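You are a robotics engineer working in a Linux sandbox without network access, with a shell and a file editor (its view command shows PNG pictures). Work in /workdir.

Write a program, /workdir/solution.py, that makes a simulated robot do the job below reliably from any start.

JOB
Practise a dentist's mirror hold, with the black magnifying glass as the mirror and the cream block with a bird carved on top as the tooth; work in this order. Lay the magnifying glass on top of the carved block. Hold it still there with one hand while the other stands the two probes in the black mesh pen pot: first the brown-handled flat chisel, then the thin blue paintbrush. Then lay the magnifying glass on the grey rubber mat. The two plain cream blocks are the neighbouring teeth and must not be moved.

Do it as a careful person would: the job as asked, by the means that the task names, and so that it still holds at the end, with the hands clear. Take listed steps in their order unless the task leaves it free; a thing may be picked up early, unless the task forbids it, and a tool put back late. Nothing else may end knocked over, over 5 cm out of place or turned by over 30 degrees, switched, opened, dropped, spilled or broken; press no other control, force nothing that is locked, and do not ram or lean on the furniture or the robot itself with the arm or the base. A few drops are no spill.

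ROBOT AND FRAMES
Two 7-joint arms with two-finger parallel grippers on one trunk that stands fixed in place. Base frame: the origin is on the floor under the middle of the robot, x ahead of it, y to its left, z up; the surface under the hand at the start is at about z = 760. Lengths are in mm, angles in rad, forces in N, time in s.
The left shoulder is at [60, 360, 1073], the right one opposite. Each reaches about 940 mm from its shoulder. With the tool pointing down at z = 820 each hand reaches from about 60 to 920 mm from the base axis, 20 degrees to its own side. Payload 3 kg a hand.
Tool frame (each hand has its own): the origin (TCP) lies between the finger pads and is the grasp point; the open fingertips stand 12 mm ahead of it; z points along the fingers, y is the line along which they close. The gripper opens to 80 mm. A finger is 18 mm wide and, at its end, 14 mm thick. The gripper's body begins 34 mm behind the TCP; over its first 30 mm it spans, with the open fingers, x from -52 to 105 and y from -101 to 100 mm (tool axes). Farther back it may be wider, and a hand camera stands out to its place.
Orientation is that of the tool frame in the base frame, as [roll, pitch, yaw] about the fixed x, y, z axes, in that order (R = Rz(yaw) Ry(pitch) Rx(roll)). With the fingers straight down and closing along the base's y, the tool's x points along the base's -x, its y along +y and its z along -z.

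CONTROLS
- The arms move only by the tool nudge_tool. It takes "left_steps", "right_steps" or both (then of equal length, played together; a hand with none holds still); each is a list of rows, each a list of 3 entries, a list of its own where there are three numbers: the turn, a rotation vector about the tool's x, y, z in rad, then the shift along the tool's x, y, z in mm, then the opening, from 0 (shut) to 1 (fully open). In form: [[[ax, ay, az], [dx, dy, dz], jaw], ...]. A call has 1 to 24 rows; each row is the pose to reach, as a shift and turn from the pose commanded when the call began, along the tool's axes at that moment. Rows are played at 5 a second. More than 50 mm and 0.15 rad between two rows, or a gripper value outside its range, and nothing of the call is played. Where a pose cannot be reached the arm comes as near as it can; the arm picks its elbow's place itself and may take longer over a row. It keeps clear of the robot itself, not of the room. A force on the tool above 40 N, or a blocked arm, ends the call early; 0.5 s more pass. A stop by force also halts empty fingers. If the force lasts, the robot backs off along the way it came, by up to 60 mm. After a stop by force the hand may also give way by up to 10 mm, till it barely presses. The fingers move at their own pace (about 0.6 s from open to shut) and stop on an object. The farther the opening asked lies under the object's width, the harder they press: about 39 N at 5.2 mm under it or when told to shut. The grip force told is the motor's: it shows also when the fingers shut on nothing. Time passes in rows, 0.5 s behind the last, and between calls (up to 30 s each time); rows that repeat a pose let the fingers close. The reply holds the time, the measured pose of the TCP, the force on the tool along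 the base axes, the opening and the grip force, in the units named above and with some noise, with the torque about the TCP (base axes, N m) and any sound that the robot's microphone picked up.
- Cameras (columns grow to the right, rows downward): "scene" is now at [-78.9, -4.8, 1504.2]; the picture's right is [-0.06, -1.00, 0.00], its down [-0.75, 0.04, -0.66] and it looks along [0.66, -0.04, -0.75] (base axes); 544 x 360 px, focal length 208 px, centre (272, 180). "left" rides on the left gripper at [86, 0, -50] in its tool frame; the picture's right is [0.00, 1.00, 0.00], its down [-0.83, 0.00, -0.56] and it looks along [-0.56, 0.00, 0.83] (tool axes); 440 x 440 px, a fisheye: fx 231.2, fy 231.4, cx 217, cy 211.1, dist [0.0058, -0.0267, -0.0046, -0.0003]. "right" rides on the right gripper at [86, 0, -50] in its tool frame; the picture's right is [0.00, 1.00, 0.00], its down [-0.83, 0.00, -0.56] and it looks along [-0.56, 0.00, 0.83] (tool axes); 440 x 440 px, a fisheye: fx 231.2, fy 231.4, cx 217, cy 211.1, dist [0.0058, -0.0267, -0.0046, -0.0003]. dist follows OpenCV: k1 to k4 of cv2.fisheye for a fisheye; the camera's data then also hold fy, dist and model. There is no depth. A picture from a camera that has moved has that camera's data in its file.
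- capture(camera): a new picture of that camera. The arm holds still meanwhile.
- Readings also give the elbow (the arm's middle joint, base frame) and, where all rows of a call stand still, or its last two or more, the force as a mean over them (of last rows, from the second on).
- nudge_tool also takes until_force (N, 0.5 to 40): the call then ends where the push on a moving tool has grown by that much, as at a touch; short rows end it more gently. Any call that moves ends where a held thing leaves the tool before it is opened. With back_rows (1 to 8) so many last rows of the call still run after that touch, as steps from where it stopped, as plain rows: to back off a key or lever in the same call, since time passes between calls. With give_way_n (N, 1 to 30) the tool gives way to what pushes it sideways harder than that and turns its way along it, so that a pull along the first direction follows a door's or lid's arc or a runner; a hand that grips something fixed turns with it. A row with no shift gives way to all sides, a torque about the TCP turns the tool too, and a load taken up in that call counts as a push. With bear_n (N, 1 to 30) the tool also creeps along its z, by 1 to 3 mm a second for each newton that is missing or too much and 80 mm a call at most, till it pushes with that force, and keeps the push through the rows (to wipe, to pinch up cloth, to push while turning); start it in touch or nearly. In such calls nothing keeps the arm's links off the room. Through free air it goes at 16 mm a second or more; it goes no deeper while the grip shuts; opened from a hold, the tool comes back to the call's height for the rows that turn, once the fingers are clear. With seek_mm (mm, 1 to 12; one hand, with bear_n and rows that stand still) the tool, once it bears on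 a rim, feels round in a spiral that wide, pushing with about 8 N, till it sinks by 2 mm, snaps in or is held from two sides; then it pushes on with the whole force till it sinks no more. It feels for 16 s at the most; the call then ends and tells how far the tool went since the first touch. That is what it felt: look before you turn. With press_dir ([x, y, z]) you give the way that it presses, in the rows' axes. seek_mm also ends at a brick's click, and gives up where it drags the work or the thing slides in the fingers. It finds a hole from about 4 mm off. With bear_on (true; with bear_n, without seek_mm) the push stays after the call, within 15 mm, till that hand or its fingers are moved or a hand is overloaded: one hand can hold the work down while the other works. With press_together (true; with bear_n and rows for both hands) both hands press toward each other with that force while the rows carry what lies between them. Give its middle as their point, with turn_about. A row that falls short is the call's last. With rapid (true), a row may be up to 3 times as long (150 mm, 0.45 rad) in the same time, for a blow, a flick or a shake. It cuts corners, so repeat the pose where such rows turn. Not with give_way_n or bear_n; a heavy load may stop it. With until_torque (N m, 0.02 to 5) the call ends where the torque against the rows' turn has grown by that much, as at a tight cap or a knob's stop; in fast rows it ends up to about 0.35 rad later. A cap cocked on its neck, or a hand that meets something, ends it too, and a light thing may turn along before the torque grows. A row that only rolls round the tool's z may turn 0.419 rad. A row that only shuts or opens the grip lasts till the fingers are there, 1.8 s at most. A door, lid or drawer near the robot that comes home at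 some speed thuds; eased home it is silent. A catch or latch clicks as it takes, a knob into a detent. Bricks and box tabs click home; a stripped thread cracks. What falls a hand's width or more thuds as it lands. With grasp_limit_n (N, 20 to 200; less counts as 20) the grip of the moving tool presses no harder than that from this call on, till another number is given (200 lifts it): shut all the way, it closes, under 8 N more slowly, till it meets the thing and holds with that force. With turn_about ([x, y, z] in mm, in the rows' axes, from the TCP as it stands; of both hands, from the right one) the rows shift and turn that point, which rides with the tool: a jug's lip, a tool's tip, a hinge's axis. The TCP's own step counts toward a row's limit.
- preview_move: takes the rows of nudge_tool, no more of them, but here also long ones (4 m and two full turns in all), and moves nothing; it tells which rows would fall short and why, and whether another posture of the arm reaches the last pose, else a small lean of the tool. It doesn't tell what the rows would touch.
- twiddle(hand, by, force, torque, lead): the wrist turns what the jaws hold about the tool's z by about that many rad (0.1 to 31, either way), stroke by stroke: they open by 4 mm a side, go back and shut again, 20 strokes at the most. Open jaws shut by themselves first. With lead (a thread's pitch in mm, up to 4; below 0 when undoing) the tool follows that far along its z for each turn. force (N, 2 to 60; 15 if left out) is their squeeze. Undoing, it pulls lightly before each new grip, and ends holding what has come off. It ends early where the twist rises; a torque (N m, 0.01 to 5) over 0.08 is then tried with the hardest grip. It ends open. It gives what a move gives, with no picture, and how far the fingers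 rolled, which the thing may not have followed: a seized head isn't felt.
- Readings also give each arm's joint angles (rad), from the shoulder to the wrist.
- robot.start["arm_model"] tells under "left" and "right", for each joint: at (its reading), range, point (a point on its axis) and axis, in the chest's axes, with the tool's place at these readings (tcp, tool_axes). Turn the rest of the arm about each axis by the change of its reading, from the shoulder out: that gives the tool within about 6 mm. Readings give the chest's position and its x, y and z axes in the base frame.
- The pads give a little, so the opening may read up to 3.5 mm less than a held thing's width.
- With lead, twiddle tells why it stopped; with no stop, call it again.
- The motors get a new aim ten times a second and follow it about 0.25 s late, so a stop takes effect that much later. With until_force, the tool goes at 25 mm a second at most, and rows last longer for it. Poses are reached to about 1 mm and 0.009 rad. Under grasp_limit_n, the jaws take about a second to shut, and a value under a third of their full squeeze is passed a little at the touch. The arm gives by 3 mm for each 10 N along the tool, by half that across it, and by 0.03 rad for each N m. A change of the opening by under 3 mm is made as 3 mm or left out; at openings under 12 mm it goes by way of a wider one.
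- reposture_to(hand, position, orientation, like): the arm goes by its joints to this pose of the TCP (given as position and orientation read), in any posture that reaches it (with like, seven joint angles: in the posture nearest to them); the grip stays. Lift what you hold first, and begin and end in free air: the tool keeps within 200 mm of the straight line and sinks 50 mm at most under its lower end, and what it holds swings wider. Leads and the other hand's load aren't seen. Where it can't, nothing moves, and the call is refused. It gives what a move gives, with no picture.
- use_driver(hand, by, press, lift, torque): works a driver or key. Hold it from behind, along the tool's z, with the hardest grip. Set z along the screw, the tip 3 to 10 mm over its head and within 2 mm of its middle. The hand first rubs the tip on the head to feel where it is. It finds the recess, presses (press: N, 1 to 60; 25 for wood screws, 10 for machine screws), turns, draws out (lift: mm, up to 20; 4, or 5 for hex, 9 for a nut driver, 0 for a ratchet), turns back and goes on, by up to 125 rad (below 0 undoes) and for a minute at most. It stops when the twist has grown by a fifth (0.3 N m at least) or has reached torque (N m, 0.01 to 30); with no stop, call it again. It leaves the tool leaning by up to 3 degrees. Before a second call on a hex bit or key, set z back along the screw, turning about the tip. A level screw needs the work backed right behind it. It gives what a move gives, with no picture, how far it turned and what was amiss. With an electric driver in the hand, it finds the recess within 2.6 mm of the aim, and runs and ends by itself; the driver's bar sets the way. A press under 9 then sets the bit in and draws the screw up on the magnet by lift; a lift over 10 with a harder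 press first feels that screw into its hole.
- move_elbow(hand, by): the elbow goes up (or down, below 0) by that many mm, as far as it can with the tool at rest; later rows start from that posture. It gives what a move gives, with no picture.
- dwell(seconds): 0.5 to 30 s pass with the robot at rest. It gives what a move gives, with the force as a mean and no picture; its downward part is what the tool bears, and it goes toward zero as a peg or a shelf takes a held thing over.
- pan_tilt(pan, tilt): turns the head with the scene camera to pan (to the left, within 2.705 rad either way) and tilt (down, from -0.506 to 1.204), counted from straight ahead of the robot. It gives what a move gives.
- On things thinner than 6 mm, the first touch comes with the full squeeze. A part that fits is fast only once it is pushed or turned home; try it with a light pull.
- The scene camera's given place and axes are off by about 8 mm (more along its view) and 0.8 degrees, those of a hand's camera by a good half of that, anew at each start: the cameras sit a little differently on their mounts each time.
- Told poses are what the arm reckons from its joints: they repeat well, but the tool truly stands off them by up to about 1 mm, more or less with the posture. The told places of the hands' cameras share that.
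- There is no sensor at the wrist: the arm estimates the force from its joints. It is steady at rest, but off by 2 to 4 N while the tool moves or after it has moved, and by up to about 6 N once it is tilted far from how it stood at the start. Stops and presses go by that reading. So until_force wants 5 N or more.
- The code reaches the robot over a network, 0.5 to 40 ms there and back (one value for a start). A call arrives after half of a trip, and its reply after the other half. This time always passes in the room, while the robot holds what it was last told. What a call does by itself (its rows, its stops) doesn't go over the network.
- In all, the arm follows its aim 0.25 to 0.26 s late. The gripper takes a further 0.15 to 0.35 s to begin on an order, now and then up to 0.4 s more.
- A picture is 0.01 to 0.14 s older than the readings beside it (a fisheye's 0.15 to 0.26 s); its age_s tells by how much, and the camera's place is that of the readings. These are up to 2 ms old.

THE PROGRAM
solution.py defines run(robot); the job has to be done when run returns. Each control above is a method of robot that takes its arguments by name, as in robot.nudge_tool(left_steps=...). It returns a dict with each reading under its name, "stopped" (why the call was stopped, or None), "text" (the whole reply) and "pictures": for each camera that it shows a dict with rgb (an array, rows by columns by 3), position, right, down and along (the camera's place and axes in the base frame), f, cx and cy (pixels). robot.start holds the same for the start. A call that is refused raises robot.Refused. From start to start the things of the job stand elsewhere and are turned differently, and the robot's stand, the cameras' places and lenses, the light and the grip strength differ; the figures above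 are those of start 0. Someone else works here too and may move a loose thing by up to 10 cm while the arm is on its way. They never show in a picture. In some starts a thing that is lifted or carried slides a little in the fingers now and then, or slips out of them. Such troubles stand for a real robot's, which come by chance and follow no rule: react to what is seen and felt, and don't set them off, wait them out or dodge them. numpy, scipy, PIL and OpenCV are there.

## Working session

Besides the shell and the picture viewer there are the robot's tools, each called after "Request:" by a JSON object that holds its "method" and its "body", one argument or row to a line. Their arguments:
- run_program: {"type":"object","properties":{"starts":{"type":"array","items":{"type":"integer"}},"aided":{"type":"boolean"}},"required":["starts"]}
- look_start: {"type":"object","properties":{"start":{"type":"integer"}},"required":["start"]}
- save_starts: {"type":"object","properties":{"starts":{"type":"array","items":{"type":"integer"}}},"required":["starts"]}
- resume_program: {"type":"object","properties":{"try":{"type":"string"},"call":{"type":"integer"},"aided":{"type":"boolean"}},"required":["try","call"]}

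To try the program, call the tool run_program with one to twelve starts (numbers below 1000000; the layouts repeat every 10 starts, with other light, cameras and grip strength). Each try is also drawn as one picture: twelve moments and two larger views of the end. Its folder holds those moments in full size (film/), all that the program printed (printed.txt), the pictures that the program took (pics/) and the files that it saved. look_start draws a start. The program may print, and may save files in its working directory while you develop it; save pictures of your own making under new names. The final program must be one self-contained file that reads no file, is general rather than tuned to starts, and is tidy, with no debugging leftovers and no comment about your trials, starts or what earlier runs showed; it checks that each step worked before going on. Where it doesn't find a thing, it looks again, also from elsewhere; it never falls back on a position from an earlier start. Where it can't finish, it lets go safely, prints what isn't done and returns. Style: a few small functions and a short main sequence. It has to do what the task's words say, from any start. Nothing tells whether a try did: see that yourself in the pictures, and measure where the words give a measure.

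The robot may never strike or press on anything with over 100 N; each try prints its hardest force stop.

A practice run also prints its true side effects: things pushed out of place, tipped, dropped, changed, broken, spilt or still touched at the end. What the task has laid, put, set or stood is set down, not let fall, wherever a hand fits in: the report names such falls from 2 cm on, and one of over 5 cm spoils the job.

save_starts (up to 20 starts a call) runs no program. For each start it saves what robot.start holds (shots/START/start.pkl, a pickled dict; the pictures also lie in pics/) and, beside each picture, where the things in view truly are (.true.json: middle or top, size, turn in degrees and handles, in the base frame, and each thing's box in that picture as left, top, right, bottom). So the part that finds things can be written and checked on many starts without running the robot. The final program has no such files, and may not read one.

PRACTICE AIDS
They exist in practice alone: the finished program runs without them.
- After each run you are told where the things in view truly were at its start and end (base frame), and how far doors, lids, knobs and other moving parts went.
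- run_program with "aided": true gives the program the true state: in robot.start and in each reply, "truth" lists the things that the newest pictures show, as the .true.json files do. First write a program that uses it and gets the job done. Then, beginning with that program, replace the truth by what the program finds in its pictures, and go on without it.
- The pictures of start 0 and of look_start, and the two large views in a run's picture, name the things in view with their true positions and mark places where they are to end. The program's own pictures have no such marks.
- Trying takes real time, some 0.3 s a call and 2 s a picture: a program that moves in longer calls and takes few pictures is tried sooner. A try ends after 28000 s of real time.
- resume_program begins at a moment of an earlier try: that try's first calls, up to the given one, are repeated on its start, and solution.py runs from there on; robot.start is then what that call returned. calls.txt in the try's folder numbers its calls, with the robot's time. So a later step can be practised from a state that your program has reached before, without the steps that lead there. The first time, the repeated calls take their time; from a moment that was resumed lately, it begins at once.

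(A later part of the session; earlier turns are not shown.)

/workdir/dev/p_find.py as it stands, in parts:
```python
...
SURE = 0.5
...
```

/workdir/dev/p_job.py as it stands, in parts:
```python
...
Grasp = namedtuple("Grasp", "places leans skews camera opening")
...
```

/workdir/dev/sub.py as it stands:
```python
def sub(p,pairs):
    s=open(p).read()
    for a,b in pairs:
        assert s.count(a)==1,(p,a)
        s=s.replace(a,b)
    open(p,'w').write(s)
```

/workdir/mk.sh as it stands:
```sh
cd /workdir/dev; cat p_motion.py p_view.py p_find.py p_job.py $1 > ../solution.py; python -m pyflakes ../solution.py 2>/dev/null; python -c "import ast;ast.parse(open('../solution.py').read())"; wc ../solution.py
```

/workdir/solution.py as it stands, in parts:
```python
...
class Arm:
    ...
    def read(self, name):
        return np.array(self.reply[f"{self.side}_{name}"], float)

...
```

```bash
cd /workdir && ls dev && cat dev/p_job.py
```

```text
base0.py
brief.sh
cam.py
ev1.py
ev2.py
ev3.py
fake.py
final_028.py
final_037.py
final_039.py
hb.py
hb2.py
hb3.py
hb4.py
hb5.py
hb6.py
inv.py
inv10.py
inv11.py
inv2.py
inv3.py
inv4.py
inv5.py
inv6.py
inv7.py
inv8.py
inv9.py
lib.py
marg.py
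marg2.py
mc.pkl
mc.py
mc2.py
mkres.py
mont.py
old_find.py
old_job.py
old_motion.py
old_view.py
p_aided.py
p_exp.py
p_find.py
p_force.py
p_job.py
p_motion.py
p_oracle.py
p_res.py
p_tmp.py
p_truth.py
p_view.py
pics.py
pr.py
pr2.py
roll.py
rp.py
rp2.py
rp3.py
rp4.py
rp5.py
rp6.py
rp7.py
rp8.py
showlog.py
sl.py
sub.py
tune.py


# The job

Grasp = namedtuple("Grasp", "places leans skews camera opening")
GRASPS = {"glass": Grasp((-3, -12), (10, 0, -10, -20, -28), (0, -12, 12), (0, 2), 46),
          "hold": Grasp((-66, -56), (10, 20, 0, -10), (0,), (0, 3), 54),
          "chisel": Grasp((-52, -60, -46), (25, 33, 41, 15, 5), (0, -12, 12, -24, 24), (4, 0), 50),
          "brush": Grasp((42, 30, 18), (33, 25, 15, 5), (0, -12, 12, -24, 24), (12, 0), 40)}
MAKESHIFTS = {"glass": Grasp((-45, -12, -60, -76), (10, -10, -30), (0, -18, 18, -34, 34), (0, 2), 60),
              "chisel": Grasp((-20, 2, 22, -42, -62), (25, 5, -15, 41), (0, -18, 18, -34, 34), (1, 0), 56),
              "brush": Grasp((10, 46, 70, -25, -55), (25, 5, -15), (0, -18, 18, -36, 36), (1, 0), 42)}
LOOKOUTS = (((430, 170, 310), -63, -11), ((650, 190, 300), -25, -18), ((560, 250, 240), 0, -40),
            ((440, 400, 320), 46, -29), ((470, 380, 340), 0, -14))


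def lookout(arm, index):
    (x, y, height), heading, lean = LOOKOUTS[index]
    return hand_pose((x, arm.sign * y, DESK + height), arm.sign * heading, lean)


def grasps(pose, name, style, others):
    """(cost, tool pose, how the fingers will swing the thing) for the ways of gripping a thing among others."""
    options, shape = [], SHAPES[name]
    thing, hand = cKDTree(place(pose, shape)), np.vstack([PALM, *fingers(style.opening)])
    for along, side, lean, skew in product(style.places, (1, -1), style.leans, style.skews):
        tool = hand_pose(place(pose, [along, 0, 0]), yaw_of(pose) + skew + 90 - 90 * side * FOOT[name], side * lean)
        tips = tool[2, 3] - HALF[name][2] + (2.5 if pose[2, 2] > 0.98 else -5)
        tips = tips if tips > DESK + 3.5 else DESK + HALF[name][2] / 5
        tool = raised(tool, tips - place(tool, fingers(0)[0])[:, 2].min())
        sweeping = (skew / 16) ** 2 + 4 * (abs(skew) > 20)
        cost = abs(along - style.places[0]) / 12 + ((lean - style.leans[0]) / 15) ** 2 + sweeping
        swing = turned(along, 0, 0, skew) @ turned(-along, 0, 0)
        if nearest(thing, place(tool, hand), 9) > 8 and (not skew or nearest(others, place(pose @ swing, shape)) > 6):
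            options.append((cost + style.camera[side < 0], tool, swing))
    return options


def stances(name, things):
    """(cost, pose) for the ways of standing a probe in the pot: near its middle, and off the chisel's foot."""
    chisel = cKDTree(place(things["chisel"], np.linspace((-25, 0, 0), (75, 0, 0), 20))[:, :2])
    feet = [(0, 0)] if name == "chisel" else product((-9, 0, 9), (-20, -10, 0, 10, 20))
    for (along, across), yaw, dip in product(feet, range(0, 360, 20), (78, 86)):
        x, y, z = place(turned(*things["pot"][:3, 3], yaw), [along, across, 0])
        crowding = max(0, 22 - chisel.query([x, y])[0])
        cost = (dip - 78) / 5 + (along / 8) ** 2 + (across / 20) ** 2 + (crowding / 4) ** 2
        yield cost, standing(name, x, y, z, yaw, dip)


def berths(name, target, things):
    """(cost, pose) for the ways in which a thing may come to rest on or in its target, or else on the desk."""
    pose = things[target or name]
    x, y, z = pose[:3, 3]
    if target == "tooth":
        return [(abs(yaw - 90) / 25, turned(x, y, z + 38.5, yaw) @ turned(-27, 0, 0)) for yaw in range(30, 151, 15)]
    if target == "mat":
        return [(3 - 3 * np.cos((yaw + 40) * DEG), turned(x, y, z + 10.5, yaw) @ turned(-9, 0, 0))
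                for yaw in yaw_of(pose) + 45 + 90 * np.arange(4)]
    if target == "pot":
        return stances(name, things)
    attitudes = [(abs(dip) / 2, turned(0, 0, 0, yaw_of(pose), dip)) for dip in range(-24, 25, 12)]
    attitudes.append((4, turned(-x, -y, 0) @ pose))
    spots = product((360, 410), (-120, -50, 20, 50, 120), range(-60, 61, 30))
    return [(cost + abs(side - (-120 if name == "glass" else 120)) / 70 + abs(turn) / 100,
             grounded(name, turned(ahead, side, 0, turn) @ attitude))
            for (ahead, side, turn), (cost, attitude) in product(spots, attitudes)]


class Job:
    """What is known about the desk, and the steps that are carried out on it."""

    def __init__(self, robot):
        readings = dict(robot.start)
        self.left, self.right = Arm(robot, "left", readings), Arm(robot, "right", readings)
        self.things, self.neighbours, self.bystanders = {}, [], np.empty((0, 3))
        self.random = np.random.default_rng(0)

    def other(self, arm):
        return self.right if arm is self.left else self.left

    def obstacles(self, *but):
        """Points on the things, leaving out what is down in the pot."""
        points = np.vstack([place(pose, SHAPES[name]) for name, pose in self.things.items() if name not in but]
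                           + [place(pose, SHAPES["tooth"]) for pose in self.neighbours])
        x, y, z = (points - self.things["pot"][:3, 3]).T
        return points[(np.hypot(x, y) > 36) | (z > 55)]

    def plan(self, arm, options, skip, onto=None, opening=80, vary=0.0):
        """The cheapest option whose pose is clear of everything and within reach, and the way to a place over it."""
        body, tree, doubtful = arm.body(opening), cKDTree(self.obstacles(skip)), cKDTree(self.bystanders)
        everything = cKDTree(np.vstack([self.obstacles(skip, onto), place(self.other(arm).pose, PALM)]))

        def aloft(pose):
            pose = raised(pose, max(0, DESK + 105 - place(pose, body)[:, 2].min()))
            while nearest(tree, place(pose, body), 40) < 40:
                pose = raised(pose, 12)
            return pose

        def hover(pose):
            out = pose[:2, 3] - arm.points[0, :2]
            return aloft(turned(*out * 0.7 * max(0, 320 / np.linalg.norm(out) - 1), 0) @ pose)

        def risk(pose):
            gap = min(*(nearest(everything, place(raised(pose, height), body)) for height in (0, 40, 80)),
                      place(pose, PALM)[:, 2].min() - DESK + 8)
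            doubt = ((30 - nearest(doubtful, place(pose, PALM))) / 16) ** 2
            return ((30 - gap) / 8) ** 2 + doubt if gap > 6 else np.inf

        costs = [option[0] + risk(option[1]) for option in options] + self.random.uniform(0, vary, len(options))
        best = [k for k in np.argsort(costs)[:120] if np.isfinite(costs[k])]
        if best:
            hovers = np.array([hover(options[k][1]) for k in best])
            joints, totals = arm.postures(np.array([options[k][1] for k in best]), hovers, self.other(arm))
            totals += np.repeat(costs[best], 3)
            for n in [n for n in np.argsort(totals)[:24] if np.isfinite(totals[n])]:
                option = options[best[n // 3]]
                route = [aloft(pose) for pose in arm.sweep(joints[n])] + [hovers[n // 3]]
                if arm.can(route + [raised(option[1], 35), option[1]]):
                    return option, route
        raise Unreachable(f"the {arm.side} hand finds no clear pose within its reach")

    def go(self, arm, options, skip, **wishes):
        """Travels to a place over the best option and opens an empty hand there; None if the arm was stopped."""
        try:
            option, route = self.plan(arm, options, skip, **wishes)
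        except Unreachable:
            if not arm.unwind():
                raise
            option, route = self.plan(arm, options, skip, **wishes)
        if not arm.move(*route):
            return None
        if not arm.holds and arm.opening < 80:
            arm.grip(80)
        return option

    def park(self, arm):
        with suppress(Unreachable):
            self.go(arm, [(0, lookout(arm, -1))], arm.holds)

    def view(self, arm):
        """A new view from the hand, with what it holds measured and then left out."""
        view = View(*arm.picture(), arm.mount, arm.cast)
        if arm.holds:
            arm.held, shape = in_hand(view, arm.holds, arm.pose, arm.held), SHAPES[arm.holds]
            view.hide(np.array_split(place(arm.pose @ arm.held, shape[np.argsort(shape[:, 0])]), 3))
        return view

    def survey(self):
        """Looks the desk over with both hands, which also shows how their cameras sit, and finds the things."""
        views = []
        for arm in (self.left, self.right):
            pictures = []
            for index in range(len(LOOKOUTS)):
                arm.move(lookout(arm, index), pace=45)
                pictures.append(arm.picture())
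            raw = [View(*picture) for picture in pictures]
            arm.mount, arm.cast = mount_error(raw), desk_colour(raw)
            views += [View(*picture, arm.mount, arm.cast) for picture in pictures]
        found = {name: on_desk(views, name, 40 if name == "tooth" else 20) for name in SHAPES}
        self.neighbours = [pose for score, pose in found["tooth"] if score > SURE and not carved(views, pose)]
        self.bystanders = bystanders(views)
        found["tooth"].sort(key=lambda seen: seen.score < SURE or not carved(views, seen.pose))
        self.things = {name: seen[0].pose for name, seen in found.items()}
        for name, (score, pose) in ((name, seen[0]) for name, seen in found.items()):
            if score < SURE or name == "tooth" and not carved(views, pose):
                arm = self.left if pose[1, 3] > 0 else self.right
                self.seek(arm, name)
                self.park(arm)

    def look_down(self, arm, spot, offset, vary):
        """A view of a spot from above and about `offset` behind it, past whatever the hand holds."""
        options, sides = [], (-0.6, 0.6) if arm.holds else (0,)
        for heading, back, side, height in product(range(0, 360, 30), (20, 90, 150, 220), sides, (240, 320)):
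            eye = place(turned(*spot, DESK + height, heading), [-back, side * height, 0])
            options.append((abs(back - offset) / 15 + height / 50,
                            hand_pose(eye, heading, np.arctan2(back, height) / DEG - 28) @ turned(-86, 0, 50)))
        with suppress(Unreachable):
            self.go(arm, options, arm.holds, vary=vary)
        view = self.view(arm)
        pot = tracked(view, "pot", self.things["pot"])
        if pot.score > SURE:
            self.things["pot"] = pot.pose
        return view

    def seek(self, arm, name):
        """Finds a thing in two views, looking first where it is expected and then farther afield."""
        expected = self.things[name][:2, 3]
        afield = sorted(product((400, 620), arm.sign * np.array([-120, 130, 400])),
                        key=lambda spot: np.hypot(*spot - expected))
        spots, hints = [expected, expected, *afield, expected], []
        for attempt, spot in enumerate(spots):
            views = [self.look_down(arm, spot, offset, attempt) for offset in (20, 90)]
            score, pose = anywhere(views, name, self.things)
            where = pose[:2, 3]
            if score > SURE and np.hypot(*where - spot) < 130:
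                self.things[name] = pose
                return
            if score > SURE - 0.1 and len(hints) < 5 and all(np.hypot(*where - hint) > 50 for hint in hints):
                hints.append(where)
                spots.insert(attempt + 1, where)
        raise Missing(f"the {name} is not to be found")

    def take(self, arm, name, style, vary):
        """Grips a thing, looking again on the way down; False if it was not where it had been seen."""
        seen = self.things[name]
        under = "tooth" if seen[2, 3] > DESK + 60 else "mat"
        others = cKDTree(self.obstacles(name, under))
        option = self.go(arm, grasps(seen, name, style, others), name, onto=under, opening=style.opening, vary=vary)
        if not option:
            return False
        grasp = np.linalg.inv(seen) @ option[1]
        for height in (40, 6):
            score, pose = tracked(self.view(arm), name, self.things[name])
            if score < 0.22:
                return False
            self.things[name], goal = pose, raised(pose @ grasp, height)
            roomy = height == 40 and nearest(others, place(goal, fingers(80))) > 25
            arm.opening = 80 if roomy else style.opening
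            if apart(pose, seen) > 15 or not (arm.move(goal) if roomy else arm.lower(goal) < 4):
                return False
        if refine([self.view(arm)], name, pose).score < 0.1 or arm.lower(pose @ grasp, 1.5) > 4:
            return False
        arm.grip(0)
        if not 0.8 * HALF[name][2] < arm.read("gripper_width") < 3.2 * HALF[name][2]:
            arm.grip(style.opening)
            return False
        arm.holds, arm.held = name, np.linalg.inv(arm.pose) @ pose @ option[2]
        arm.held[1, 3] = 0
        return True

    def put(self, arm, target, vary):
        """Sets the held thing on its target and lets go; False if either has shifted or something is in the way."""
        name, held = arm.holds, arm.held
        options = [(cost, pose @ np.linalg.inv(held), pose) for cost, pose in berths(name, target, self.things)]
        option = self.go(arm, options, name, onto=target != "pot" and target, opening=GRASPS[name].opening,
                         vary=vary if target else 2)
        if not option:
            return False
        for height in (110, 60, 10) if target == "pot" else (30, 8):
            view = self.view(arm)
            if apart(arm.held, held) > 15 or target and refine([view], target, self.things[target]).score < -0.12:
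                return False
            goal = option[2] @ np.linalg.inv(arm.held)
            if arm.lower(raised(goal, height)) > 2:
                break
        else:
            arm.lower(raised(goal, -7), 1.5)
        if arm.pose[2, 3] > goal[2, 3] + (10 if target in ("tooth", "mat") else 25):
            return False
        self.things[name] = option[2]
        arm.let_go()
        return True

    def pick(self, arm, name, style, vary):
        """Grips a thing, or else backs off, finds it anew and returns False."""
        if self.take(arm, name, style, vary):
            return True
        arm.move(raised(arm.pose, 40))
        self.seek(arm, name)
        return False

    def drag(self, arm, name, vary):
        """Draws a thing that cannot be gripped toward open desk, under the shut fingertips."""
        pose, others, places = self.things[name], cKDTree(self.obstacles(name, "mat")), MAKESHIFTS[name].places

        def gaps(points, step):
            return np.array([nearest(others, points + share * step, 60) for share in (0.2, 0.5, 0.75, 1)])

        def crowding(step):
            inward = np.hypot(*(pose[:3, 3] + step)[:2] - (400, 0))
            return np.sum(1000 / (2 + gaps(place(pose, SHAPES[name]), step))) + inward / 2

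        step = min((place(turned(0, 0, 0, yaw), [50, 0, 0]) for yaw in range(0, 360, 15)), key=crowding)
        options = [(abs(along - places[0]) / 12 + abs(lean) / 10,
                    hand_pose(place(pose, [along, 0, 0]), heading, lean) @ turned(0, 0, -12 - HALF[name][2]))
                   for along, heading, lean in product(places, range(0, 360, 15), (0, -15, 15, -30, 30))]
        options = [option for option in options if gaps(place(option[1], arm.body(0)), step).min() > 8]
        option = self.go(arm, options, name, onto="mat", opening=0, vary=vary)
        if option:
            arm.grip(0)
            if arm.lower(raised(option[1], 10)) < 4 and arm.lower(raised(option[1], -6), 1.5) > 1:
                arm.move(frame(step) @ arm.pose, pace=7, bear_n=7)
                self.things[name] = frame(step) @ pose
            arm.move(raised(arm.pose, 40))
        self.seek(arm, name)

    def lift(self, arm):
        """Lifts the held thing; from the tooth it is drawn off low, handle first, away from the other blocks."""
        pose = self.things[arm.holds]
        if pose[2, 3] > DESK + 60:
            arm.move(raised(arm.pose, 16), turned(*-105 * pose[:2, 0], 20) @ arm.pose, pace=20)
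        else:
            arm.move(raised(arm.pose, 60), pace=20)
        self.view(arm)

    def carry(self, arm, target):
        """Lifts the held thing and sets it on its target or, where that fails with this grip, in the open."""
        self.lift(arm)
        for attempt in range(8):
            try:
                if self.put(arm, target, attempt):
                    return
                arm.move(raised(arm.pose, 30))
                target = target if attempt < 3 else None
                if target:
                    self.seek(arm, target)
            except (Unreachable, Missing):
                target = None
        raise Failed(f"the {arm.holds} could not be set down")

    def deliver(self, arm, name, target):
        """Carries the held thing and sees where it has come to rest; False if it slipped out on the way."""
        try:
            self.carry(arm, target)
            laid = True
        except Dropped:
            laid, self.things[name] = False, turned(*(arm.pose @ arm.held)[:2, 3], DESK + HALF[name][2])
            arm.grip(GRASPS[name].opening)
        self.seek(arm, name)
        return laid

    def shift(self, arm, name, target, vary):
        """One go at moving a thing; True if it was set down. What lies in a tight spot is first laid in the open."""
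        for style, goal in ((GRASPS[name], target), (MAKESHIFTS[name], None)):
            with suppress(Unreachable):
                return self.pick(arm, name, style, vary) and self.deliver(arm, name, goal)
        self.drag(arm, name, vary)
        return False

    def bring(self, arm, name, target):
        """Moves a thing until it is seen to rest on its target; a glass that fell there is laid anew."""
        for attempt in range(16):
            laid = self.shift(arm, name, target, attempt / 3)
            if (laid or target == "pot") and (not target or self.rests(name, target)):
                return
        raise Failed(f"the {name} does not come to rest where it should")

    def rests(self, name, target):
        pose = np.linalg.inv(self.things[target]) @ self.things[name]
        if target == "pot":
            return abs(pose[2, 0]) > 0.6 and np.hypot(*place(pose, [FOOT[name] * HALF[name][0], 0, 0])[:2]) < 50
        x, y, z = place(pose, [15, 0, 0])
        return max(abs(x), abs(y)) < {"tooth": 30, "mat": 40}[target] and z > HALF[target][2] and pose[2, 2] > 0.97

    def gather(self):
        """Where the hand that is to handle a thing cannot grip it, has the other lay it nearer the middle."""
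        for arm, name in ((self.left, "brush"), (self.left, "chisel"), (self.right, "glass")):
            try:
                style, others = MAKESHIFTS[name], cKDTree(self.obstacles(name, "mat"))
                self.plan(arm, grasps(self.things[name], name, style, others), name, opening=style.opening)
            except Unreachable:
                self.bring(self.other(arm), name, None)
                self.park(self.other(arm))

    def hold(self):
        """Lays the glass on the tooth and takes it by the end of its handle, which leaves the left hand room."""
        for attempt in range(6):
            if not self.rests("glass", "tooth"):
                self.bring(self.right, "glass", "tooth")
            if self.pick(self.right, "glass", GRASPS["hold"], attempt / 3):
                return
        raise Failed("the glass could not be held on the tooth")

    def stand(self, name):
        self.bring(self.left, name, "pot")
        if self.right.read("gripper_width") < HALF["glass"][2]:
            raise Failed("the right hand has lost hold of the glass")

    def finish(self):
        self.park(self.left)
        self.right.let_go()
        self.bring(self.right, "glass", "mat")
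        self.park(self.right)

    def give_up(self):
        """Sets down whatever is still held and takes the hands away."""
        for arm in (self.left, self.right):
            with suppress(Failed, arm.robot.Refused):
                if arm.holds and apart(arm.pose @ arm.held, self.things[arm.holds]) > 15:
                    self.put(arm, None, 0)
            with suppress(Failed, arm.robot.Refused):
                if arm.holds and apart(arm.pose @ arm.held, self.things[arm.holds]) > 15:
                    arm.lower(raised(arm.pose, DESK - place(arm.pose, arm.body(0))[:, 2].min()))
            with suppress(Failed, arm.robot.Refused):
                arm.let_go()
                self.park(arm)


def run(robot):
    job = Job(robot)
    steps = [("find the things", job.survey),
             ("get them within reach", job.gather),
             ("lay the magnifying glass on the carved block and hold it", job.hold),
             ("stand the chisel in the pot", lambda: job.stand("chisel")),
             ("stand the paintbrush in the pot", lambda: job.stand("brush")),
             ("lay the magnifying glass on the mat", job.finish)]
    for index, (_, step) in enumerate(steps):
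        try:
            step()
        except (Failed, robot.Refused) as trouble:
            print(f"Stopped, as {trouble}. Not done:", "; ".join(text for text, _ in steps[index:]))
            return job.give_up()
    print("The job is done.")
```

```bash
cd /workdir && cat dev/p_find.py && cat dev/inv6.py && cat dev/sub.py
```

```text
# Finding things

# A paint is a colour, told against that of the desk, and how much a step in each of its three parts counts.
PAINTS = {"black": (-0.19, 0.47, 0, 5.5, 7.5, 40),
          "mesh": (-0.23, 0.56, 0.01, 4.5, 5, 13),
          "brown": (0.25, 0.08, 0.06, 4.2, 5.5, 40),
          "blade": (-0.8, 0.33, 0.05, 1.9, 5.5, 18),
          "steel": (1.4, 0.3, 0, 3, 1.7, 4),
          "blue": (0, 1.1, 0.02, 2.4, 3.8, 20),
          "hair": (0.15, -0.4, -0.05, 3.5, 7, 11),
          "grey": (-0.05, 0.6, -0.02, 5, 5.5, 20),
          "cream": (1, 0.1, 0.03, 3, 3, 7)}


def edge(point, tangent, paint, radius=0.0, depth=99.0):
    """A narrow and a wide pair of probes across the edge that lies `radius` beside the point."""
    return [[*point, *tangent, radius, depth, gap, *PAINTS[paint]] for gap in (1.5, 4)]


def rod(xs, radii, paint, count):
    """Both flanks of a round part that lies along x."""
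    return [row for x in np.linspace(xs[0], xs[-1], count) for side in (1, -1) for radius in [np.interp(x, xs, radii)]
            for row in edge((x, 0, 0), (side, 0, 0), paint, radius, radius)]


def end(x, side, paint):
    """Where a part ends toward +x (side 1) or -x (side -1)."""
    return 2 * edge((x, 0, 0), (0, -side, 0), paint)


def hoop(x, z, radius, paint, count, wall=0.0):
    """The edge of a level disc, or both edges of a ring with so thick a wall."""
    return [row for a in np.arange(count) * 2 * np.pi / count for side in ((1, -1) if wall else (1,))
            for row in edge((x + radius * np.cos(a), radius * np.sin(a), z), (side * np.sin(a), -side * np.cos(a), 0),
                            paint, wall / 2, wall / 2 or 99)]


def square(half, z, paint):
    return [row for c, s in ((1, 0), (0, 1), (-1, 0), (0, -1)) for k in (-0.85, -0.3, 0.3, 0.85)
            for row in edge((half * (c - k * s), half * (s + k * c), z), (s, -c, 0), paint)]


HAFT = rod((-68, -50, 20, 28), (10, 11, 11, 9.5), "brown", 7) + end(-75, -1, "brown") + end(33, 1, "brown")
OUTLINES = {name: np.array(rows, float) for name, rows in {
    "glass": rod((-85, -65, -45, -15, 8), (10, 11.3, 10.3, 7.5, 8.3), "black", 9) + end(-95, -1, "black")
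             + hoop(53.5, 0, 38.5, "black", 10, 6),
    "chisel": HAFT + rod((48, 62), (6, 6), "blade", 2) + end(66, 1, "blade")
              + rod((70, 70), (6, 6), "steel", 1) + end(75, 1, "steel"),
    "rolled chisel": HAFT + rod((50, 66), (3, 3), "blade", 3) + end(74, 1, "blade"),
    "brush": rod((-107, -50, 20, 50), (1.9, 3.6, 4.8, 4.2), "blue", 9) + end(-112, -1, "blue") + end(54, 1, "blue")
             + rod((60, 80), (3.5, 2.8), "steel", 2) + rod((92, 102), (3.2, 2.6), "hair", 2) + end(86, -1, "hair"),
    "pot": hoop(0, -46, 43, "mesh", 16) + hoop(0, 46, 39, "mesh", 12, 4),
    "mat": square(75, 1, "grey"),
    "tooth": square(45, 30, "cream") + square(45, -27, "cream")}.items()}
BLUE_RADII = (-112, -107, -50, 20, 54), (1, 1.6, 3, 4, 3.5)
TURNS = {"glass": range(0, 360, 5), "chisel": range(0, 360, 5), "brush": range(0, 360, 3),
         "pot": [0], "mat": range(-45, 45, 5), "tooth": range(-45, 45, 5)}
Sighting = namedtuple("Sighting", "score pose")
LEVEL, SIDEWAYS, ASLANT = (4, 4, 0, 0, 0, 20), (1, 4, 0, 0, 0, 20), (5, 5, 8, 0, 70, 25)
PROPPED, SNUG, LOOSE = (4, 4, 5, 70, 60, 20), (0.7, 0.7, 0.7, 0, 4, 4), (3, 0.7, 0.7, 0, 80, 4)
SURE = 0.5


def probes(outline, poses, eye):
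    """Where the outline's inner and outer probes lie for each pose, as seen from the eye."""
    turn = poses[:, :3, :3].transpose(0, 2, 1)
    points = outline[:, 0:3] @ turn + poses[:, None, :3, 3]
    across = np.cross(outline[:, 3:6] @ turn, points - eye)
    across /= np.linalg.norm(across, axis=2, keepdims=True)
    radius, depth = outline[:, 6:7], outline[:, 7:8]
    gap = outline[:, 8:9] * np.linalg.norm(points - eye, axis=2, keepdims=True) / 230
    return points + across * (radius - np.minimum(gap, depth)), points + across * (radius + gap)


def unlike(one, two, weights):
    return np.sqrt((((one - two) * weights) ** 2).sum(-1))


def match(views, name, poses):
    """How well the views show a thing at each pose, from -1 to 1: sharp edges with its own paint inside."""
    outline = OUTLINES[name]
    paint, weights = outline[:, 9:12], outline[:, 12:]
    total, seen = 0, 0.25 * len(outline)
    for view in views:
        inner, outer = (view.colours(side) for side in probes(outline, poses, view.camera[:3, 3]))
        contrast = np.minimum(unlike(outer, paint, weights) + 1.3 * unlike(inner, outer, weights), 7)
        votes = np.tanh(1 + contrast - 2 * unlike(inner, paint, weights))
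        say = min(1, (380 / np.linalg.norm(poses[0, :3, 3] - view.camera[:3, 3])) ** 4)
        total, seen = total + say * np.nansum(votes, 1), seen + say * np.isfinite(votes).sum(1)
    return total / seen


def scan(view, name, starts, reach, count=20, step=3, rim=141):
    """The likeliest poses among the starts, each shifted over a level window."""
    outline, middle, size, layers = OUTLINES[name], starts[0, :2, 3], 2 * reach // step, {}

    def layer(point, paint):
        key = round(point[2] / 5) * 5, *paint
        if key not in layers:
            colours = view.colours(level_grid(middle, (reach + rim,) * 2, step, key[0]))
            layers[key] = np.int16(127 * np.minimum(unlike(np.nan_to_num(colours), paint[:3], paint[3:]), 4.5))
        x, y = np.clip(np.round((point[:2] - middle + rim) / step), 0, 2 * rim // step).astype(int)
        return layers[key][y:y + size, x:x + size]

    scores = np.zeros((len(starts), size, size), np.int16)
    for score, inner, outer in zip(scores, *probes(outline, starts, starts[0, :3, 3] + [1, 0, 400])):
        for a, b, paint in zip(inner, outer, outline[:, 9:].tolist()):
            score += cv2.subtract(layer(b, paint), layer(a, paint), dtype=cv2.CV_8S)
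    best, found = scores.max(0), []
    for _ in range(count):
        y, x = np.unravel_index(best.argmax(), best.shape)
        found.append(turned(x * step - reach, y * step - reach, 0) @ starts[scores[:, y, x].argmax()])
        cv2.circle(best, (int(x), int(y)), 6, -9999, -1)
    return found


def refine(views, name, pose, spread=LEVEL, pivot=0.0, stay=0.002):
    """The best match near a pose, and its pose; `spread` is along and about the thing's own axes."""
    random = np.random.default_rng(0)
    steps = np.vstack([np.zeros(6), random.normal(size=(140, 6))])
    for _ in range(7):
        poses = pose @ turned(pivot, 0, 0) @ shifted(steps * spread) @ turned(-pivot, 0, 0)
        scores = match(views, name, poses) - stay * steps ** 2 @ np.sign(spread)
        best = steps[np.argsort(-scores)[:10]]
        steps = np.vstack([best, best[:3].mean(0) + random.normal(size=(50, 10)) @ (best - best.mean(0)) / 2.5])
    pose = poses[scores.argmax()]
    beside = match(views, name, np.array([pose @ turned(x, y, 0) for x, y in product((-18, 18), repeat=2)]))
    return Sighting(scores.max() - max(beside.mean(), 0), pose)


def spun(name, pose):
    """The pose, turned about the upright through its middle in all ways that look different."""
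    return np.array([turned(*pose[:3, 3], yaw) @ turned(*-pose[:3, 3]) @ pose for yaw in TURNS[name]])


def sightings(views, name, windows, count, spread=LEVEL):
    """The best few sightings in (view, starts, reach) windows, the best first; one at the edge of reach ranks lower."""
    poses = [pose for view, starts, reach in windows for pose in scan(view, name, starts, reach)]
    poses.sort(key=lambda pose: -match(views, name, pose[None])[0])
    return sorted((refine(views, name, pose, spread) for pose in poses[:count]),
                  key=lambda seen: max(np.hypot(*seen.pose[:2, 3]) - 720, 0) / 500 - seen.score)


def on_desk(views, name, count):
    windows = [(view, spun(name, turned(*view.spot, DESK + HALF[name][2])), 240) for view in views]
    return sightings(views, name, windows, count)


def carved(views, pose, presumed=False):
    """Whether the top of a block is rough; as `presumed` where no view shows all of it."""
    tops = [view.colours(place(pose, level_grid((0, 0), (32, 32), 1.5, 31)))[..., 0] for view in views]
    roughness = [np.std(top - cv2.GaussianBlur(top, (0, 0), 4)) for top in tops if np.isfinite(top).all()]
    return np.median(roughness) > 0.022 if roughness else presumed


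def filled(views, pot):
    """Whether the steepest view shows something brown over the blue-grey floor of the pot."""
    view = min(views, key=lambda view: np.linalg.norm((view.camera - pot)[:2, 3]))
    blue = view.colours(place(pot, [tube(radius, (-46, -46)) for radius in (10, 17, 23, 28)]))[..., 1]
    return np.ptp(np.percentile(blue, (4, 80))) > 0.21


def standing(name, x, y, z, yaw, dip):
    """A probe with its foot on the floor of a pot whose middle is at x, y, z."""
    foot = FOOT[name]
    return turned(x, y, z - 46, yaw, foot * dip) @ turned(-foot * HALF[name][0], 0, 0)


def leaning(views, name):
    """Sightings of a thing that is propped up on another, with its lowest point on the desk."""
    slants = [(0, -25), (0, 25)] + [(-48, -10), (48, -10)] * (name == "glass")
    poses = [grounded(name, turned(*views[0].spot, 0, 0, dip, roll)) for roll, dip in slants]
    return [seen for pose in poses for seen in sightings(views, name, [(views[0], spun(name, pose), 180)], 3, PROPPED)
            if abs(place(seen.pose, SHAPES[name])[:, 2].min() - DESK) < 12]


def or_rolled(views, name, seen):
    """The sighting, or a better one of a chisel nearby that has rolled and shows the edge of its blade."""
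    if name != "chisel" or np.linalg.norm((seen.pose - views[0].camera)[:2, 3]) > 180:
        return seen
    score, pose = refine(views, "rolled chisel", seen.pose, SIDEWAYS)
    return Sighting(score - 0.06, pose) if score - 0.06 > seen.score else seen


def anywhere(views, name, things):
    """The likeliest sighting of a thing, on the desk, on the tooth, in the pot or leaning; nearness counts for it."""
    found = [refine(views, name, things[name])] + on_desk(views, name, 12)[:4]
    found = [or_rolled(views, name, seen) for seen in found]
    if name == "glass":
        starts = spun(name, raised(frame(things["tooth"][:3, 3]), 38.5))
        found += sightings(views, name, [(view, starts, 75) for view in views], 4)[:1]
    if name in ("chisel", "brush"):
        starts = np.array([standing(name, *things["pot"][:3, 3], yaw, dip)
                           for dip in range(80, 50, -5) for yaw in range(0, 360, 10)])
        score, pose = sightings(views, name, [(view, starts, 36) for view in views], 6, ASLANT)[0]
        bonus = 0.1 if name == "brush" else 0.35 if filled(views, things["pot"]) else -0.15
        found.append(Sighting(score + bonus, pose))
    if name in FOOT and max(seen.score for seen in found) < 0.65:
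        found += [Sighting(score - 0.05, pose) for score, pose in leaning(views, name)]
    gaps = [np.linalg.norm((pose - things[name])[:2, 3]) for _, pose in found]
    found = [Sighting(score + 0.15 * np.exp(-gap / 120), pose) for (score, pose), gap in zip(found, gaps)
             if name != "tooth" or carved(views, pose, gap < 20)]
    return max(found + [Sighting(-1, things[name])], key=lambda seen: seen.score)


def tracked(view, name, pose):
    """Where one view shows a thing that was last seen at this pose."""
    near, far = refine([view], name, pose, SIDEWAYS), sightings([view], name, [(view, spun(name, pose), 105)], 3)[0]
    return or_rolled([view], name, far if far.score > near.score + 0.15 else near)


def blue_widths(view, tool, eye, rays):
    """How wide a blue stripe looks at 100 mm along each ray in the tool's frame; nan against a blue ground."""
    colours = view.colours(place(tool, eye + 100 * rays[:, None] + np.linspace((0, -13, 0), (0, 13, 0), 105)))
    bright, blue = colours[..., 0], colours[..., 1]
    ground, peak = blue[:, [0, -1]].max(1), blue[:, 36:-36].max(1)
    level = np.percentile(np.nan_to_num(peak), 78)
    there = peak > np.maximum(ground + 0.12, level - 0.6 - rays[:, 0] / 3)
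    glare = np.exp(np.maximum(bright[:, [0, -1]].mean(1) - bright[:, 44:-44].mean(1), 0))
    flank = (peak + glare * ground) / (1 + glare)
    return np.where(ground < level - 0.2, there * (blue > flank[:, None]).sum(1) / 4, np.nan)


def brush_in_hand(view, tool, held):
    """The slide and pivot under which the brush's handle looks as wide as it does, down the middle of the view."""
    eye, angles = place(np.linalg.inv(tool), view.camera[:3, 3]) * [1, 0, 1], np.arange(-50, 20, 0.5) * DEG
    rays = np.stack([np.sin(angles), 0 * angles, np.cos(angles)], 1)
    grip, moves = -held[:3, 3] @ held[:3, 0], np.array(list(product(range(-60, 1, 2), range(-50, 21))))
    poses = held @ np.array([turned(grip, 0, 0, dip=pivot) @ frame([slide - grip, 0, 0]) for slide, pivot in moves])
    ways, eyes = rays @ poses[:, :3, :3], (eye - poses[:, None, :3, 3]) @ poses[:, :3, :3]
    depths = -eyes[..., 2] / ways[..., 2]
    widths = 200 * np.interp(eyes[..., 0] + depths * ways[..., 0], *BLUE_RADII, 0, 0) / np.abs(depths)
    misfit = np.nansum(np.clip(np.abs(widths - blue_widths(view, tool, eye, rays)) - 0.15 * widths, 0, 0.9), 1)
    return poses[np.argmin(misfit + np.abs(moves) @ (0.5, 0.4) + 8 * moves.any(1))]


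def in_hand(view, name, tool, held):
    """How a thing sits between the fingers, which let it slide and pivot; as before unless the view clearly differs."""
    if name == "brush":
        return brush_in_hand(view, tool, held) if held[0, 0] < 0 else held
    same = refine([view], name, tool @ held, SNUG)
    slid = refine([view], name, tool @ held, LOOSE, -held[:3, 3] @ held[:3, 0], 0.01)
    clear = slid.score > max(same.score + (0.14 if name == "glass" else 0.05), 0.2)
    return np.linalg.inv(tool) @ slid.pose if clear else held
exec(open('/workdir/dev/fake.py').read())
def chosen(j,n,undo):
    P=j.things[n]; others=cKDTree(j.obstacles(n,'mat')); style=GRASPS[n]
    O=[(c-undo*4*(abs(yaw_of(s))>20),t,s) for c,t,s in grasps(P,n,style,others)]
    try: o,_=j.plan(j.left,O,n,'mat',style.opening)
    except Unreachable: return None
    ev=cKDTree(np.vstack([j.obstacles(n,'mat'),place(j.right.pose,PALM)]))
    return round(yaw_of(o[2])),round(min(nearest(ev,place(raised(o[1],h),j.left.body(style.opening)),99) for h in (0,40,80))),round(np.arccos(-o[1][2,2])/DEG)
for r in ['011_start10','011_start11']+[f'012_start{i}' for i in range(12,20)]:
    j=make(r); yaw=90
    j.things['glass']=turned(*j.things['tooth'][:2,3],829.5,yaw)@turned(-27,0,0)
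    setarm(j.right,hand_pose(place(j.things['glass'],[-66,0,2]),yaw+180,-10))
    out=[chosen(j,'chisel',u) for u in (1,0)]
    j.things['chisel']=standing('chisel',*j.things['pot'][:3,3],0,70)
    print(r[-1],'chisel old/new',out,'brush old/new',[chosen(j,'brush',u) for u in (1,0)])
def sub(p,pairs):
    s=open(p).read()
    for a,b in pairs:
        assert s.count(a)==1,(p,a)
        s=s.replace(a,b)
    open(p,'w').write(s)
```

```bash
cd /workdir && python - <<'E'
exec(open('dev/sub.py').read())
sub('dev/p_job.py',[('Grasp((-52, -60, -46), (25, 33, 41, 15, 5), (0, -12, 12, -24, 24), (4, 0), 50)','Grasp((-52, -58, -46, -64), (25, 33, 41, 15, 5), (0, -12, 12), (4, 0), 50)'),
('''        self.neighbours = [pose for score, pose in found["tooth"] if score > SURE and not carved(views, pose)]
''','''        self.neighbours = distinct([seen for seen in found["tooth"] if seen.score > SURE and not carved(views, seen.pose)])
''')])
sub('dev/p_job.py',[('''        self.neighbours = distinct([seen for seen in found["tooth"] if seen.score > SURE and not carved(views, seen.pose)])
''','''        blocks = [seen for seen in found["tooth"] if seen.score > SURE]
        self.neighbours = distinct([seen for seen in blocks if not carved(views, seen.pose)])
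''')])
sub('dev/p_find.py',[('''def carved(views, pose, presumed=False):''','''def distinct(found):
    """The poses of those sightings that have no clearly better one close by."""
    return [pose for score, pose in found
            if all(rival < score + 0.08 or np.linalg.norm((other - pose)[:2, 3]) > 40 for rival, other in found)]


def carved(views, pose, presumed=False):''')])
E
sh mk.sh; awk 'length>120' solution.py; wc -l solution.py; cat dev/fake.py; time python dev/inv6.py
```

```text
 1010  6619 52007 ../solution.py
1010 solution.py
exec(open('/workdir/dev/ev2.py').read().split("if __name__")[0])
import warnings; warnings.simplefilter('ignore')
class Fake:
    def __init__(s,start): s.start=start
    def preview_move(s,**k): return dict(text='ok')
def setarm(arm,pose):
    seeds=np.array([[-arm.sign*np.arctan2(*(pose[:2,3]-arm.points[0,:2])[::-1]),.3,0,2.5,0,.9,r] for r in(-2.8,-.8,1.2)])
    j,c=arm.solve(np.repeat(pose[None],3,0),seeds); arm.reply.update({arm.side+'_position':pose[:3,3],arm.side+'_orientation':Rotation.from_matrix(pose[:3,:3]).as_euler('xyz'),arm.side+'_joint angles':j[c.argmin()]})
def make(r):
    k=int(r.split('start')[1])%10; j=Job(Fake(pickle.load(open(f'/workdir/shots/{k}/start.pkl','rb')))); L=log(r); E=[e for e in L if e['tag'].startswith('survey')]
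    j.things={n:alltruth(E,n)[0] for n in SHAPES}
    for n in('pot','tooth','mat'): j.things[n]=turned(*j.things[n][:3,3],yaw_of(j.things[n]))
    j.neighbours=[turned(*T[:3,3],yaw_of(T)) for T in alltruth(E,'block')]; j.bystanders=bystanders([view(r,e) for e in E])
    for a in(j.left,j.right): setarm(a,lookout(a,-1))
    return j
def free(j,n,P,gap):
    O=j.obstacles(n,'mat'); O=O[O[:,2]<790]; S=place(P,SHAPES[n])
    inside=any((np.abs(place(np.linalg.inv(B),S)[:,:2]).max(1)<45).any() for B in j.neighbours+[j.things['tooth']])
    return not inside and cKDTree(O).query(S)[0].min()>gap
0 chisel old/new [(-12, 12, 15), (-12, 12, 15)] brush old/new [None, None]
1 chisel old/new [(0, 50, 15), (0, 50, 15)] brush old/new [(0, 76, 33), (0, 76, 33)]
2 chisel old/new [(0, 59, 25), (0, 59, 25)] brush old/new [(-12, 79, 25), (-12, 79, 25)]
3 chisel old/new [(-12, 26, 25), (-12, 26, 25)] brush old/new [(0, 55, 33), (0, 55, 33)]
4 chisel old/new [(12, 10, 33), (12, 10, 33)] brush old/new [(12, 24, 5), (12, 24, 5)]
5 chisel old/new [(0, 21, 25), (0, 21, 25)] brush old/new [(0, 99, 33), (0, 99, 33)]
6 chisel old/new [(-12, 30, 15), (-12, 30, 15)] brush old/new [(0, 43, 15), (0, 43, 15)]
7 chisel old/new [(0, 51, 15), (0, 51, 15)] brush old/new [(0, 60, 25), (0, 60, 25)]
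8 chisel old/new [(0, 99, 25), (0, 99, 25)] brush old/new [(-24, 99, 33), (-24, 99, 33)]
9 chisel old/new [(0, 60, 15), (0, 60, 15)] brush old/new [(0, 99, 33), (0, 99, 33)]
real	0m19.770s
user	0m19.001s
sys	0m0.716s
```

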